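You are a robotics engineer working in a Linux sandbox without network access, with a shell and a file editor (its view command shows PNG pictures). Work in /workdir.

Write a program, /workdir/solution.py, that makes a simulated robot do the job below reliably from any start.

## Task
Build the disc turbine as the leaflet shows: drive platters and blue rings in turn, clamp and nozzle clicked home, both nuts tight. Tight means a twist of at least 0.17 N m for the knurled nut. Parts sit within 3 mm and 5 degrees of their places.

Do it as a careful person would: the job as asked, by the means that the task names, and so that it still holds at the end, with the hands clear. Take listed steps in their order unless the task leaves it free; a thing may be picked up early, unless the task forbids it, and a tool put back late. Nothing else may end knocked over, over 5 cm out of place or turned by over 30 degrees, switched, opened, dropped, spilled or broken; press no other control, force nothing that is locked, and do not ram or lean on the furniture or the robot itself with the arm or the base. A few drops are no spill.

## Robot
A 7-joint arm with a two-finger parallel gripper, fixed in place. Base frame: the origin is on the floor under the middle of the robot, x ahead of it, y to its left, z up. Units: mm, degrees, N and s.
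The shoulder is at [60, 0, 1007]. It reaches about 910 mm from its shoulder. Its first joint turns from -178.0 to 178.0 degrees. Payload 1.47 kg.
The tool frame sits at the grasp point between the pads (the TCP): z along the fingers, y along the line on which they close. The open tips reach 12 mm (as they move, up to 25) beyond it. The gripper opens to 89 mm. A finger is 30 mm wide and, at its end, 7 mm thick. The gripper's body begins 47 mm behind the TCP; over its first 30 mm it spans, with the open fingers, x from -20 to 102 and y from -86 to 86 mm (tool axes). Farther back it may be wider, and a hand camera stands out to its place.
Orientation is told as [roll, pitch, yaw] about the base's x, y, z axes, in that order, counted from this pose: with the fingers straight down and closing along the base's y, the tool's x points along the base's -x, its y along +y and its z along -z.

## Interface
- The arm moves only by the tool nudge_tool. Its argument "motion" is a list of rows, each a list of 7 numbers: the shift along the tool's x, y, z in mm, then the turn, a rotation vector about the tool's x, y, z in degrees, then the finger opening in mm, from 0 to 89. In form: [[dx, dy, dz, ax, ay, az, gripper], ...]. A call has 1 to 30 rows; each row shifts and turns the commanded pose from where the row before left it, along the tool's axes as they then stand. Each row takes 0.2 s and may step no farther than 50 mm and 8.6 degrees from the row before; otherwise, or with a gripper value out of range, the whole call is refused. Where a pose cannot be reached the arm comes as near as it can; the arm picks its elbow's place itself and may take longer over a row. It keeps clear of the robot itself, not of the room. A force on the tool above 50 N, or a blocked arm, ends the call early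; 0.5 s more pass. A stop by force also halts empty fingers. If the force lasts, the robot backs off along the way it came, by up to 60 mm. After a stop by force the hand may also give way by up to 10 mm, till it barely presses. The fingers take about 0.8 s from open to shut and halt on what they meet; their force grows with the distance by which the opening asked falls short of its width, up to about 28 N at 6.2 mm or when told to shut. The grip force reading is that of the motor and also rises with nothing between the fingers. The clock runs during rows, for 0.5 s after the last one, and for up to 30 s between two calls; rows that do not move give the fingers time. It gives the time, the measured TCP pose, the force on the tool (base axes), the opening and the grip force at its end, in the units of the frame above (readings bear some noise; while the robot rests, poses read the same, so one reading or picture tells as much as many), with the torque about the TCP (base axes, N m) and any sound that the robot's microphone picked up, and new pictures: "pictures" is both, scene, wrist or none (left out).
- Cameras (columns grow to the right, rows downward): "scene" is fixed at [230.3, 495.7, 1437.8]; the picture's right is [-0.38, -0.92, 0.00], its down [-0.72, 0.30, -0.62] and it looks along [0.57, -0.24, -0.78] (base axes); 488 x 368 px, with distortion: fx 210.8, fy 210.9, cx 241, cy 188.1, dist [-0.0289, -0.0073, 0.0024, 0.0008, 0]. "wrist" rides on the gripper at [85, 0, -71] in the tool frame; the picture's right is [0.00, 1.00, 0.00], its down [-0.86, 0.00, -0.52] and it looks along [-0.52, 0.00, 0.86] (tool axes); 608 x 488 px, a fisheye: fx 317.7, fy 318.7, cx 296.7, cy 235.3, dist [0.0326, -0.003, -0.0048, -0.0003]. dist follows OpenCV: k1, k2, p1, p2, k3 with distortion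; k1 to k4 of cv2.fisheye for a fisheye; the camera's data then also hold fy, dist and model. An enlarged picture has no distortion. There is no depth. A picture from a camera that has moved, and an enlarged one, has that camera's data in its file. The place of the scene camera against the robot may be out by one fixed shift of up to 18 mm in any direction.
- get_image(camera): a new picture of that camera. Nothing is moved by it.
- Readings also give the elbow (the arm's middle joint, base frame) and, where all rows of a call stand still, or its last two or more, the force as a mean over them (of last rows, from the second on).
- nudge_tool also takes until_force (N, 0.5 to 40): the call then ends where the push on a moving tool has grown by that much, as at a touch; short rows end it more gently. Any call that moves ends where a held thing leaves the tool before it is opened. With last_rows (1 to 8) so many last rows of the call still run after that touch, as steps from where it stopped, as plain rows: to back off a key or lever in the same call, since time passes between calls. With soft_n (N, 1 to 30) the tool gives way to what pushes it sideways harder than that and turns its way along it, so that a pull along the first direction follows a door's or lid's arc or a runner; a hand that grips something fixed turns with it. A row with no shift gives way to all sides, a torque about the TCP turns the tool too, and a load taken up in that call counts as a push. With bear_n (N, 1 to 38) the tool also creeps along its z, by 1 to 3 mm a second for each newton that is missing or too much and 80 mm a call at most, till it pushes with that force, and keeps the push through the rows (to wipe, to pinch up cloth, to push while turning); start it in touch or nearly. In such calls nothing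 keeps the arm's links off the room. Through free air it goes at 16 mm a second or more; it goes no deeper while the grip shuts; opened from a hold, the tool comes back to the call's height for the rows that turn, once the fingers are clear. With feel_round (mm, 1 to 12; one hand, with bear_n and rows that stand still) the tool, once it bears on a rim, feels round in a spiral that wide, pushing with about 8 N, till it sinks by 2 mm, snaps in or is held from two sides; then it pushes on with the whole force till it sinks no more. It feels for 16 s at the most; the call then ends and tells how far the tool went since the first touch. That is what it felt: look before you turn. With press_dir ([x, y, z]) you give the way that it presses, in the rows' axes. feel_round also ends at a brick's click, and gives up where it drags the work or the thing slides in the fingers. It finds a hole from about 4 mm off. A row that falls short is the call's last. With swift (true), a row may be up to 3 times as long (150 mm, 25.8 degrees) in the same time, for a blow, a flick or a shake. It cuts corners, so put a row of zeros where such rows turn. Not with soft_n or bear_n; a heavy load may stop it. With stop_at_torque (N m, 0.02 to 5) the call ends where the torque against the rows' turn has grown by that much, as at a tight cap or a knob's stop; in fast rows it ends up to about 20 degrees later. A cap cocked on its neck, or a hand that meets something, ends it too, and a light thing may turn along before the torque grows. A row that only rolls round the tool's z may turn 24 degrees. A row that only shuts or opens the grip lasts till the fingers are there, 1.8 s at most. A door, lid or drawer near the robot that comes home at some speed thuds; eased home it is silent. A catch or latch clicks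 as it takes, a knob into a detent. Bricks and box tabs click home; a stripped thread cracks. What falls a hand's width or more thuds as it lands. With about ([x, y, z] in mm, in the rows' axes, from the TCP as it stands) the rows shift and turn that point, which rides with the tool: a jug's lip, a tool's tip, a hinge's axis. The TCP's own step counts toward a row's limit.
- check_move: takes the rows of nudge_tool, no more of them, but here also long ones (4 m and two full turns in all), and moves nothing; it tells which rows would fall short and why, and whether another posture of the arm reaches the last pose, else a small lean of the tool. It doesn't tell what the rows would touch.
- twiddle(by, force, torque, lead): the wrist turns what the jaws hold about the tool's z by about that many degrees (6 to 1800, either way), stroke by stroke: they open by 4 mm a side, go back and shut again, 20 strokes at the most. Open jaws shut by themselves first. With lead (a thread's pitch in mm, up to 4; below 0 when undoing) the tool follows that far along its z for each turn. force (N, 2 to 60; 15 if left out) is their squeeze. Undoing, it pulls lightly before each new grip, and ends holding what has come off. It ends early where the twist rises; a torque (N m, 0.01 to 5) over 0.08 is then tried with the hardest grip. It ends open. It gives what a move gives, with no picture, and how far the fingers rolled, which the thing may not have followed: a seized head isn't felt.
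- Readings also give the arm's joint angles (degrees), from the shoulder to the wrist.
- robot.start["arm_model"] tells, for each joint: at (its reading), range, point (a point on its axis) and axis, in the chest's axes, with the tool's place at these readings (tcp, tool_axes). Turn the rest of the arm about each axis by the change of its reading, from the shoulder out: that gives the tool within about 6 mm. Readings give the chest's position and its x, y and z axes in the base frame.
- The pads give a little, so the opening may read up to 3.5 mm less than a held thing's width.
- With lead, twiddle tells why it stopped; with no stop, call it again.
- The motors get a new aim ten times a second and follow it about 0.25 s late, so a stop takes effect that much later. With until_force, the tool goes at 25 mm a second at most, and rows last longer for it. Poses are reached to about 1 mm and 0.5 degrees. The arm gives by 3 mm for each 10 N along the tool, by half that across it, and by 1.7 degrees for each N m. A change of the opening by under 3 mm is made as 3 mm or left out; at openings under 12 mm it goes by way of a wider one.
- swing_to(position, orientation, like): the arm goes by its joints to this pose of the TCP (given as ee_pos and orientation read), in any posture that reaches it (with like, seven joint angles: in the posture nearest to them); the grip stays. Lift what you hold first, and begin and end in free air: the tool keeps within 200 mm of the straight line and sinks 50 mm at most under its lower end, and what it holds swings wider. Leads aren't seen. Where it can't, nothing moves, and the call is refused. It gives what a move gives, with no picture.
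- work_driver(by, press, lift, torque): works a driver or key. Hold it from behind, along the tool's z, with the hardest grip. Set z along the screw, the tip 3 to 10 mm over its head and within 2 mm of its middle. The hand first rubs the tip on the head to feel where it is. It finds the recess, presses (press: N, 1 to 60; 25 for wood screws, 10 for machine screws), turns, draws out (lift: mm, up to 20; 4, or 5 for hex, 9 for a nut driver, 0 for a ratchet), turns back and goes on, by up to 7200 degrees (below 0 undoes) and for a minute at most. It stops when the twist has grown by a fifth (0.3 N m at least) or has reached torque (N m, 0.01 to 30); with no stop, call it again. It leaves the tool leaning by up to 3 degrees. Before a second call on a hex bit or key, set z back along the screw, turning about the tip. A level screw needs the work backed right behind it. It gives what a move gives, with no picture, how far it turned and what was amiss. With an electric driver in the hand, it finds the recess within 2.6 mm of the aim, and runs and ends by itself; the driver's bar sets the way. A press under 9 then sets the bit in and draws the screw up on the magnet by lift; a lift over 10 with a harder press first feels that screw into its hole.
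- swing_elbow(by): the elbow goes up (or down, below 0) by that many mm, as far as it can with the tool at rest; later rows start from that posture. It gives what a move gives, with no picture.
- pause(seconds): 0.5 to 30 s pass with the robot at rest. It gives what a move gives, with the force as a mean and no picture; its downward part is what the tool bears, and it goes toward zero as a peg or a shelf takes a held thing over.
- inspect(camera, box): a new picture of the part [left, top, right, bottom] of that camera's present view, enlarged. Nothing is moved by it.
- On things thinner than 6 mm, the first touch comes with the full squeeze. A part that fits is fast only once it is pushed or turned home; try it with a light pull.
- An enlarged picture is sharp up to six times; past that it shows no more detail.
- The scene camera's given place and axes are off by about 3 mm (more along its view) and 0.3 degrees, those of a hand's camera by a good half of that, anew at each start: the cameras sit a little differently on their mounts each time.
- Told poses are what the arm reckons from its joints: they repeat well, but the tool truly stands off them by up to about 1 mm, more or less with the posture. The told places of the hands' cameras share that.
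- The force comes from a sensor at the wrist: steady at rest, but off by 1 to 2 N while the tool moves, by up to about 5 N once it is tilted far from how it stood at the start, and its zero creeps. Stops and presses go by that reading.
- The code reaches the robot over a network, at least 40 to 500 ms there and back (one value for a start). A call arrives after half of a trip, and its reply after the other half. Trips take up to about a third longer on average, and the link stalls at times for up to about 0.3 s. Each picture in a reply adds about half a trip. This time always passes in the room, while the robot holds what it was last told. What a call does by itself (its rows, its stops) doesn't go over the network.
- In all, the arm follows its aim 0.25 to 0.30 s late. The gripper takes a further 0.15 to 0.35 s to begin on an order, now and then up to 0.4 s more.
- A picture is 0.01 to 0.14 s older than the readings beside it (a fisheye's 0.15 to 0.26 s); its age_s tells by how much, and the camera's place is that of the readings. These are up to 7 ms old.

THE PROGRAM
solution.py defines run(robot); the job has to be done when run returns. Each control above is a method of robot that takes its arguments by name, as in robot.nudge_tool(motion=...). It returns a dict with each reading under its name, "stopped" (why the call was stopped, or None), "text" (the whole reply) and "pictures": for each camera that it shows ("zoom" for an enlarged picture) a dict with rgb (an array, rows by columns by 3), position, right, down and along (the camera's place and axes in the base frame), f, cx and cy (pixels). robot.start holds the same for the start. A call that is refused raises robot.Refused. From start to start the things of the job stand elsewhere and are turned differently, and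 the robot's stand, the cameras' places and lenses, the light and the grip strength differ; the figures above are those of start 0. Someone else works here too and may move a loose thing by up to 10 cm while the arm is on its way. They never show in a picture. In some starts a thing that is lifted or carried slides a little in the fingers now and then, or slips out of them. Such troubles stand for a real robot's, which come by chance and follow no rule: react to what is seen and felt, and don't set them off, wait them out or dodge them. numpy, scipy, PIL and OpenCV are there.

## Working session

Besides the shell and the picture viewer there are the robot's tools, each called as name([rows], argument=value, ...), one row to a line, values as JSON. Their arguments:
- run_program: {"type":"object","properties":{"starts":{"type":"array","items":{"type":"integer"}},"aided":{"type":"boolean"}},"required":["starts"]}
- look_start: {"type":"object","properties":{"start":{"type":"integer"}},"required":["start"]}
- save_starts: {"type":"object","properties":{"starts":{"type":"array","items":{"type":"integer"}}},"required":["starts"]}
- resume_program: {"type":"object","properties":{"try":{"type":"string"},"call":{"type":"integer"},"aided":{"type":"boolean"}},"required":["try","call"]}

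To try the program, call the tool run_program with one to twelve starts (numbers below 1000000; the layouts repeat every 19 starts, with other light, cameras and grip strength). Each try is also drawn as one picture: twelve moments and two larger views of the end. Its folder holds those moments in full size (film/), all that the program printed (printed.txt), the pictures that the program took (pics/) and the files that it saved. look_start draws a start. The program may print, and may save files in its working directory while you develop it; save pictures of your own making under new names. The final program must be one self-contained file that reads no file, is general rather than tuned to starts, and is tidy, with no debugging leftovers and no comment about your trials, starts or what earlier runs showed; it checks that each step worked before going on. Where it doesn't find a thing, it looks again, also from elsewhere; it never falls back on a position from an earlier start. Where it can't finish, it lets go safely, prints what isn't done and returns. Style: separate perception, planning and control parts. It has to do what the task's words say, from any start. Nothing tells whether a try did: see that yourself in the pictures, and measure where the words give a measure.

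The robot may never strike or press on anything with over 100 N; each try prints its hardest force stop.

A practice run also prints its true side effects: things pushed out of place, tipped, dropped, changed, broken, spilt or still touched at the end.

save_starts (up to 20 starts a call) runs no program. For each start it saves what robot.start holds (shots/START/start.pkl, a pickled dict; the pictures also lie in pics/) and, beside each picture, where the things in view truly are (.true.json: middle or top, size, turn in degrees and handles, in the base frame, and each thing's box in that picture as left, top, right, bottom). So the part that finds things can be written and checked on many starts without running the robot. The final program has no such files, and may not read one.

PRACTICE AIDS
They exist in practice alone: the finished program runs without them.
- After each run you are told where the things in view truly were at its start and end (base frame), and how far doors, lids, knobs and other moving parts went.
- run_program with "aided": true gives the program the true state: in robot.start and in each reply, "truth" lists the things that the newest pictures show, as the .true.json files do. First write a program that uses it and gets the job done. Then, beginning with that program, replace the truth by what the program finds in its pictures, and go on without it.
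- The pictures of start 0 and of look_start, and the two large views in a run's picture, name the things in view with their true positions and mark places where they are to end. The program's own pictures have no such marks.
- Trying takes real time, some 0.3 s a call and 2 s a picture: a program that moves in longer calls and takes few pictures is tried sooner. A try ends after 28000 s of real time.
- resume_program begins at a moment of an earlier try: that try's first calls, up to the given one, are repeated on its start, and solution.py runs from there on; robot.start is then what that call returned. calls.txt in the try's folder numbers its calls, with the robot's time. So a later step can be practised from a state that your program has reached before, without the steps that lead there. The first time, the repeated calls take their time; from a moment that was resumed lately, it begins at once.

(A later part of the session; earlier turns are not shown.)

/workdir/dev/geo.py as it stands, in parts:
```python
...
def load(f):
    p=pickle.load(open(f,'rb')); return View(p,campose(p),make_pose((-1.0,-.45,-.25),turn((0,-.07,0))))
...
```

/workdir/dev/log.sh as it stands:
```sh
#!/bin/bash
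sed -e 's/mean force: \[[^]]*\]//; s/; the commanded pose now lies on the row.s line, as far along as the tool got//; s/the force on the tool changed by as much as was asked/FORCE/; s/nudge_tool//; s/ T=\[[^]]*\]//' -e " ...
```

View /workdir/runs/008_start0/fits3.jpg

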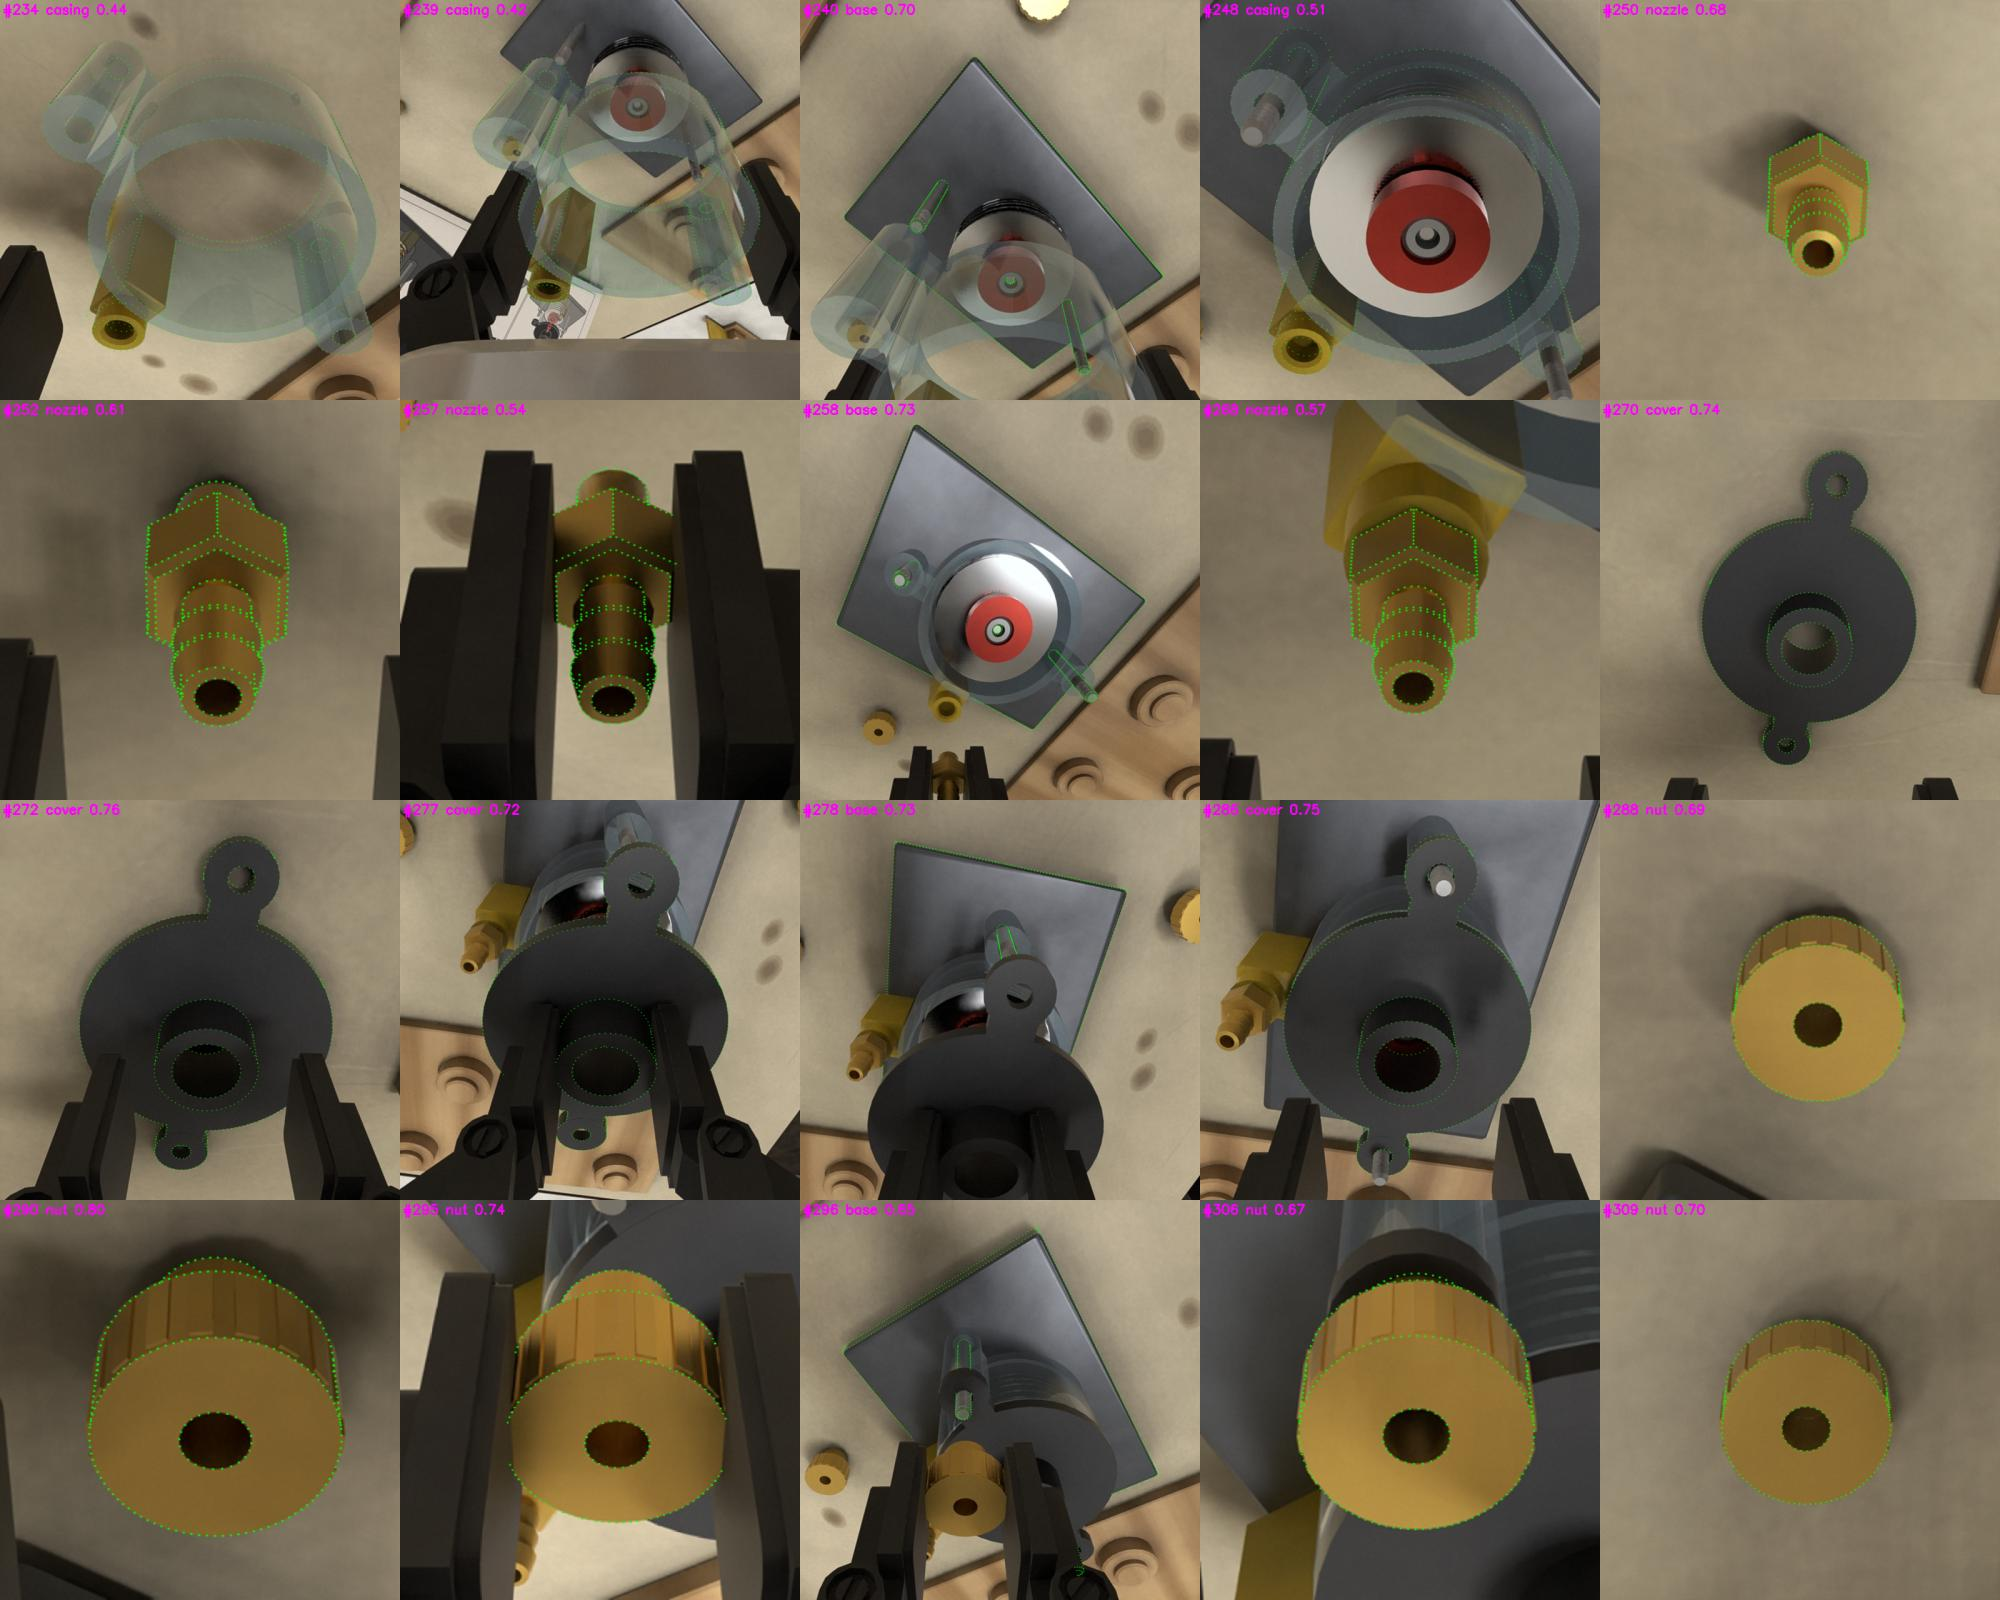

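```bash
cd /workdir && python3 - <<'E'
import pickle
L=pickle.load(open('runs/008_start0/log.pkl','rb'))
last={}
for i,(n,kw,r) in enumerate(L):
    if i in (49,68,86,212,230,248,268,286,306,327,264,300):
        print(i,n,[(t['name'].split()[-1],t['centre'],t['tilt'],t['foot_top_z']) for t in r.get('truth',[]) if abs(t['centre'][0]-422)<45 and abs(t['centre'][1]-277)<45 and ('platter'!=t['name'].split()[-1] or i==212)])
print({k:v for k,v in L[264][2].items() if k not in('truth','pictures')})
print({k:v for k,v in L[324][2].items() if k not in('truth','pictures')})
print({k:v for k,v in L[326][2].items() if k not in('truth','pictures')})
E
dev/log.sh runs/008_start0 | grep -B1 '^==' | grep fit; ls -la runs/008_start0/log.pkl; du -sh runs/008_start0; ls -l --time-style=full-iso runs/008_start0/pics | awk 'NR%14==0{print $7,$9}'
```

```text
49 inspect [('base', [422.0, 277.0, 779.0], 0, [740.0, 819.0]), ('hub', [422.0, 277.0, 778.0], 0, [759.0, 797.0])]
68 inspect [('base', [422.0, 277.0, 779.0], 0, [740.0, 819.0]), ('hub', [422.0, 277.0, 778.0], 0, [759.0, 797.0])]
86 inspect [('base', [422.0, 277.0, 779.0], 0, [740.0, 819.0]), ('hub', [422.0, 277.0, 778.0], 0, [759.0, 797.0]), ('ring', [422.0, 277.0, 767.0], 0, [765.0, 769.0])]
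212 inspect [('base', [422.0, 277.0, 779.0], 0, [740.0, 819.0]), ('hub', [422.0, 277.0, 778.0], 0, [759.0, 797.0]), ('platter', [423.0, 277.0, 764.0], 0, [763.0, 765.0]), ('ring', [422.0, 277.0, 767.0], 0, [765.0, 769.0]), ('platter', [422.0, 276.0, 769.0], 0, [768.0, 770.0]), ('ring', [422.0, 276.0, 772.0], 0, [770.0, 774.0]), ('platter', [422.0, 276.0, 775.0], 0, [774.0, 776.0]), ('ring', [423.0, 277.0, 778.0], 0, [776.0, 780.0]), ('platter', [422.0, 276.0, 780.0], 0, [780.0, 781.0]), ('ring', [422.0, 276.0, 783.0], 0, [781.0, 785.0]), ('platter', [422.0, 277.0, 786.0], 0, [785.0, 787.0])]
230 inspect [('base', [422.0, 277.0, 779.0], 0, [740.0, 819.0]), ('hub', [422.0, 277.0, 778.0], 0, [759.0, 797.0]), ('ring', [422.0, 277.0, 767.0], 0, [765.0, 769.0]), ('ring', [422.0, 276.0, 772.0], 0, [770.0, 774.0]), ('ring', [423.0, 277.0, 778.0], 0, [776.0, 780.0]), ('ring', [422.0, 276.0, 783.0], 0, [781.0, 785.0]), ('clamp', [422.0, 277.0, 794.0], 0, [789.0, 798.0])]
248 inspect [('base', [422.0, 277.0, 779.0], 0, [740.0, 819.0]), ('hub', [422.0, 277.0, 778.0], 0, [759.0, 797.0]), ('ring', [422.0, 277.0, 767.0], 0, [765.0, 769.0]), ('ring', [422.0, 276.0, 772.0], 0, [770.0, 774.0]), ('ring', [423.0, 277.0, 778.0], 0, [776.0, 780.0]), ('ring', [422.0, 276.0, 783.0], 0, [781.0, 785.0]), ('casing', [429.0, 284.0, 777.0], 0, [755.0, 800.0]), ('clamp', [422.0, 277.0, 794.0], 0, [789.0, 798.0])]
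264 nudge_tool [('base', [422.0, 277.0, 779.0], 0, [740.0, 819.0]), ('hub', [422.0, 277.0, 778.0], 0, [759.0, 797.0]), ('ring', [422.0, 277.0, 767.0], 0, [765.0, 769.0]), ('ring', [422.0, 276.0, 772.0], 0, [770.0, 774.0]), ('ring', [423.0, 277.0, 778.0], 0, [776.0, 780.0]), ('ring', [422.0, 276.0, 783.0], 0, [781.0, 785.0]), ('casing', [429.0, 284.0, 777.0], 0, [755.0, 800.0]), ('clamp', [422.0, 277.0, 794.0], 0, [789.0, 798.0]), ('nozzle', [458.0, 315.0, 807.0], 3, [791.0, 824.0])]
268 inspect [('base', [422.0, 277.0, 779.0], 0, [740.0, 819.0]), ('hub', [422.0, 277.0, 778.0], 0, [759.0, 797.0]), ('ring', [422.0, 277.0, 767.0], 0, [765.0, 769.0]), ('ring', [422.0, 276.0, 772.0], 0, [770.0, 774.0]), ('ring', [423.0, 277.0, 778.0], 0, [776.0, 780.0]), ('ring', [422.0, 276.0, 783.0], 0, [781.0, 785.0]), ('casing', [429.0, 284.0, 777.0], 0, [755.0, 800.0]), ('clamp', [422.0, 277.0, 794.0], 0, [789.0, 798.0]), ('nozzle', [457.0, 315.0, 807.0], 3, [791.0, 824.0])]
286 inspect [('base', [422.0, 277.0, 779.0], 0, [740.0, 819.0]), ('hub', [422.0, 277.0, 778.0], 0, [759.0, 797.0]), ('ring', [422.0, 277.0, 767.0], 0, [765.0, 769.0]), ('ring', [422.0, 276.0, 772.0], 0, [770.0, 774.0]), ('ring', [423.0, 277.0, 778.0], 0, [776.0, 780.0]), ('ring', [422.0, 276.0, 783.0], 0, [781.0, 785.0]), ('casing', [429.0, 284.0, 777.0], 0, [755.0, 800.0]), ('cover', [422.0, 277.0, 811.0], 0, [800.0, 822.0]), ('clamp', [422.0, 277.0, 794.0], 0, [789.0, 798.0]), ('nozzle', [457.0, 315.0, 808.0], 3, [791.0, 824.0])]
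300 nudge_tool [('base', [422.0, 277.0, 779.0], 0, [740.0, 819.0]), ('hub', [422.0, 276.0, 778.0], 0, [759.0, 797.0]), ('ring', [422.0, 277.0, 767.0], 0, [765.0, 769.0]), ('ring', [422.0, 276.0, 772.0], 0, [770.0, 774.0]), ('ring', [422.0, 277.0, 778.0], 0, [776.0, 780.0]), ('ring', [422.0, 276.0, 783.0], 0, [781.0, 785.0]), ('casing', [429.0, 283.0, 777.0], 0, [755.0, 800.0]), ('cover', [422.0, 277.0, 811.0], 0, [800.0, 822.0]), ('clamp', [422.0, 276.0, 794.0], 0, [789.0, 798.0]), ('nozzle', [457.0, 315.0, 808.0], 3, [791.0, 824.0]), ('nut', [460.0, 242.0, 822.0], 0, [812.0, 833.0])]
306 inspect [('base', [422.0, 277.0, 779.0], 0, [740.0, 819.0]), ('hub', [422.0, 276.0, 778.0], 0, [759.0, 797.0]), ('ring', [422.0, 277.0, 767.0], 0, [765.0, 769.0]), ('ring', [422.0, 276.0, 772.0], 0, [770.0, 774.0]), ('ring', [422.0, 277.0, 778.0], 0, [776.0, 780.0]), ('ring', [422.0, 276.0, 783.0], 0, [781.0, 785.0]), ('casing', [429.0, 283.0, 777.0], 0, [755.0, 800.0]), ('cover', [422.0, 277.0, 811.0], 0, [800.0, 822.0]), ('clamp', [422.0, 276.0, 794.0], 0, [789.0, 798.0]), ('nut', [460.0, 242.0, 816.0], 0, [806.0, 827.0])]
327 inspect [('base', [422.0, 277.0, 779.0], 0, [740.0, 819.0]), ('hub', [422.0, 276.0, 778.0], 0, [759.0, 797.0]), ('ring', [422.0, 277.0, 767.0], 0, [765.0, 769.0]), ('ring', [421.0, 276.0, 772.0], 0, [770.0, 774.0]), ('ring', [422.0, 277.0, 778.0], 0, [776.0, 780.0]), ('ring', [421.0, 276.0, 783.0], 0, [781.0, 785.0]), ('casing', [428.0, 283.0, 777.0], 0, [755.0, 800.0]), ('cover', [422.0, 277.0, 811.0], 0, [800.0, 822.0]), ('clamp', [422.0, 276.0, 794.0], 0, [789.0, 798.0]), ('nut', [460.0, 242.0, 816.0], 0, [806.0, 827.0]), ('nut', [383.0, 312.0, 816.0], 0, [806.0, 827.0])]
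{'stopped': None, 'text': "time_s: 494.8\nee_pos: [457.8, 315.4, 825.3]\norientation: [-0.1, -0.2, 77.9]\nwrist_force: [-3.0, -1.6, 13.2]\nft_torque: [-0.1, 0.17, 0.0]\nwidth: 14.0\ngrip_force: 27.9\njoint angles: [40.9, 18.1, -2.6, 118.9, 1.3, 42.8, 139.6]\nelbow: [168.1, 90.0, 1269.1]\njoints allow a turn about the tool's z of: [40.0, -350.0]\nchest position: [-0.5, -0.2, 1007.1]\nchest axes: [[1.0, 0.0, 0.0003], [0.0, 1.0, 0.0002], [-0.0003, -0.0002, 1.0]]\nheard: snap", 'time_s': 494.8, 'ee_pos': [457.8, 315.4, 825.3], 'orientation': [-0.1, -0.2, 77.9], 'wrist_force': [-3.0, -1.6, 13.2], 'ft_torque': [-0.1, 0.17, 0.0], 'width': 14.0, 'grip_force': 27.9, 'joint angles': [40.9, 18.1, -2.6, 118.9, 1.3, 42.8, 139.6], 'elbow': [168.1, 90.0, 1269.1], "joints allow a turn about the tool's z of": [40.0, -350.0], 'chest position': [-0.5, -0.2, 1007.1], 'chest axes': [[1.0, 0.0, 0.0003], [0.0, 1.0, 0.0002], [-0.0003, -0.0002, 1.0]], 'heard': 'snap'}
{'stopped': 'the twist at the wrist rose to the torque asked for', 'text': 'time_s: 891.3\nee_pos: [383.6, 311.6, 842.4]\norientation: [-0.2, -0.2, 129.9]\nwrist_force: [0.1, 0.0, 0.2]\nmean force: [0.18, -0.04, 0.26]\nft_torque: [0.01, 0.05, -0.01]\nwidth: 36.0\ngrip_force: 0.0\njoint angles: [28.6, 6.9, 15.4, 131.5, -2.5, 41.7, 95.8]\nelbow: [128.1, 52.9, 1292.2]\nchest position: [-0.3, -0.0, 1007.1]\nchest axes: [[1.0, 0.0, 0.0], [0.0, 1.0, 0.0], [0.0, 0.0, 1.0]]\nfingers rolled: 84.0\nstrokes: 3\nstopped: the twist at the wrist rose to the torque asked for', 'time_s': 891.3, 'ee_pos': [383.6, 311.6, 842.4], 'orientation': [-0.2, -0.2, 129.9], 'wrist_force': [0.1, 0.0, 0.2], 'mean force': [0.18, -0.04, 0.26], 'ft_torque': [0.01, 0.05, -0.01], 'width': 36.0, 'grip_force': 0.0, 'joint angles': [28.6, 6.9, 15.4, 131.5, -2.5, 41.7,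 95.8], 'elbow': [128.1, 52.9, 1292.2], 'chest position': [-0.3, -0.0, 1007.1], 'chest axes': [[1.0, 0.0, 0.0], [0.0, 1.0, 0.0], [0.0, 0.0, 1.0]], 'fingers rolled': 84.0, 'strokes': 3}
{'stopped': None, 'text': "time_s: 898.2\nee_pos: [382.9, 312.0, 875.8]\norientation: [-0.3, -0.4, -3.2]\nwrist_force: [-0.2, -0.1, 0.2]\nft_torque: [0.02, 0.0, 0.0]\nwidth: 36.0\ngrip_force: 0.0\njoint angles: [109.6, 107.9, -117.6, 122.1, 91.4, 122.1, 175.4]\nelbow: [8.1, 285.0, 939.9]\nout of reach, approached as far as the arm can: row 19 (row 19: joint 7 at its end (1 is at the shoulder); short by 2.0 mm and 5.0 degrees)\njoints allow a turn about the tool's z of: [0.0, -350.0]\nchest position: [-0.3, -0.0, 1007.1]\nchest axes: [[1.0, 0.0001, 0.0], [-0.0001, 1.0, 0.0], [0.0, 0.0, 1.0]]", 'time_s': 898.2, 'ee_pos': [382.9, 312.0, 875.8], 'orientation': [-0.3, -0.4, -3.2], 'wrist_force': [-0.2, -0.1, 0.2], 'ft_torque': [0.02, 0.0, 0.0], 'width': 36.0, 'grip_force': 0.0, 'joint angles': [109.6, 107.9, -117.6, 122.1, 91.4, 122.1, 175.4], 'elbow': [8.1, 285.0, 939.9], 'out of reach, approached as far as the arm can': 'row 19 (row 19: joint 7 at its end (1 is at the shoulder); short by 2.0 mm and 5.0 degrees)', "joints allow a turn about the tool's z of": [0.0, -350.0], 'chest position': [-0.3, -0.0, 1007.1], 'chest axes': [[1.0, 0.0001, 0.0], [-0.0001, 1.0, 0.0], [0.0, 0.0, 1.0]]}
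 fit hub score 0.77 at [421.92 276.65 758. ] yaw -22.6 tilt 0.1 change [-0.39 -0.12 -0.15 -0.02 0.09 -0. ]
 fit platter score 0.82 at [422.31 276.36 762.63] yaw -32.5 tilt 0.1 change [-0.01 -0.56 0.71 -0.06 -0.01 0. ]
 fit ring score 0.84 at [422.3 276.82 764.12] yaw 57.4 tilt 0.0 change [-0.22 0.01 0.28 -0.02 -0.03 -0. ]
 fit platter score 0.82 at [422. 276.52 768.12] yaw -2.5 tilt 0.1 change [-0.42 -0.29 0.3 -0.11 -0.01 -0. ]
 fit ring score 0.85 at [421.77 276.32 769.69] yaw 47.5 tilt 0.2 change [-0.57 -0.4 -0.01 0.06 0.15 -0. ]
 fit platter score 0.83 at [422.07 275.86 773.38] yaw -2.6 tilt 0.1 change [-0.38 -1.1 -0.22 0.01 0.08 -0. ]
 fit ring score 0.87 at [422.4 276.62 775.2 ] yaw 37.4 tilt 0.1 change [-0.13 -0.08 -0.16 0.13 0.02 -0. ]
 fit platter score 0.81 at [421.74 275.94 778.67] yaw -22.5 tilt 0.1 change [-0.48 -0.82 -0.8 -0.05 0.06 0. ]
 fit ring score 0.92 at [421.91 276.08 780.66] yaw 27.4 tilt 0.1 change [-0.53 -0.51 -0.62 -0.03 0.11 -0. ]
 fit platter score 0.83 at [422.55 276.42 784.68] yaw -22.6 tilt 0.0 change [ 0.17 -0.18 -0.7 0.03 -0.02 -0. ]
 fit clamp score 0.91 at [421.89 276.41 788.45] yaw -42.5 tilt 0.2 change [-0.45 -0.36 1.48 0.02 0.19 -0. ]
 fit casing score 0.51 at [422.38 276.89 754.22] yaw 137.8 tilt 0.2 change [ 0.13 -0.12 -0.32 0.06 0.16 0.38]
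 fit nozzle score 0.57 at [457. 314.66 790.98] yaw 18.4 tilt 2.4 change [ 0.19 0.61 -0.31 -2.12 0.98 0.92]
 fit cover score 0.75 at [421.77 276.33 799.02] yaw 137.8 tilt 0.1 change [-0.35 -0.62 -0.23 -0. 0.11 0.32]
 fit nut score 0.67 at [460.69 240.49 805.93] yaw 27.4 tilt 0.4 change [ 0.16 -1.01 0.53 -0.36 -0.09 0. ]
-rw-r--r-- 1 agent agent 41685966 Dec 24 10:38 runs/008_start0/log.pkl
85M	runs/008_start0
00:00:00.000000000 013_wrist.json
00:00:00.000000000 033_zoom.json
00:00:00.000000000 065_zoom.json
00:00:00.000000000 096_zoom.json
00:00:00.000000000 127_zoom.json
00:00:00.000000000 154_zoom.json
00:00:00.000000000 181_zoom.json
00:00:00.000000000 212_zoom.json
00:00:00.000000000 239_zoom.json
00:00:00.000000000 267_zoom.json
00:00:00.000000000 291_zoom.json
00:00:00.000000000 319_zoom.json
00:00:00.000000000 354_zoom.json
```

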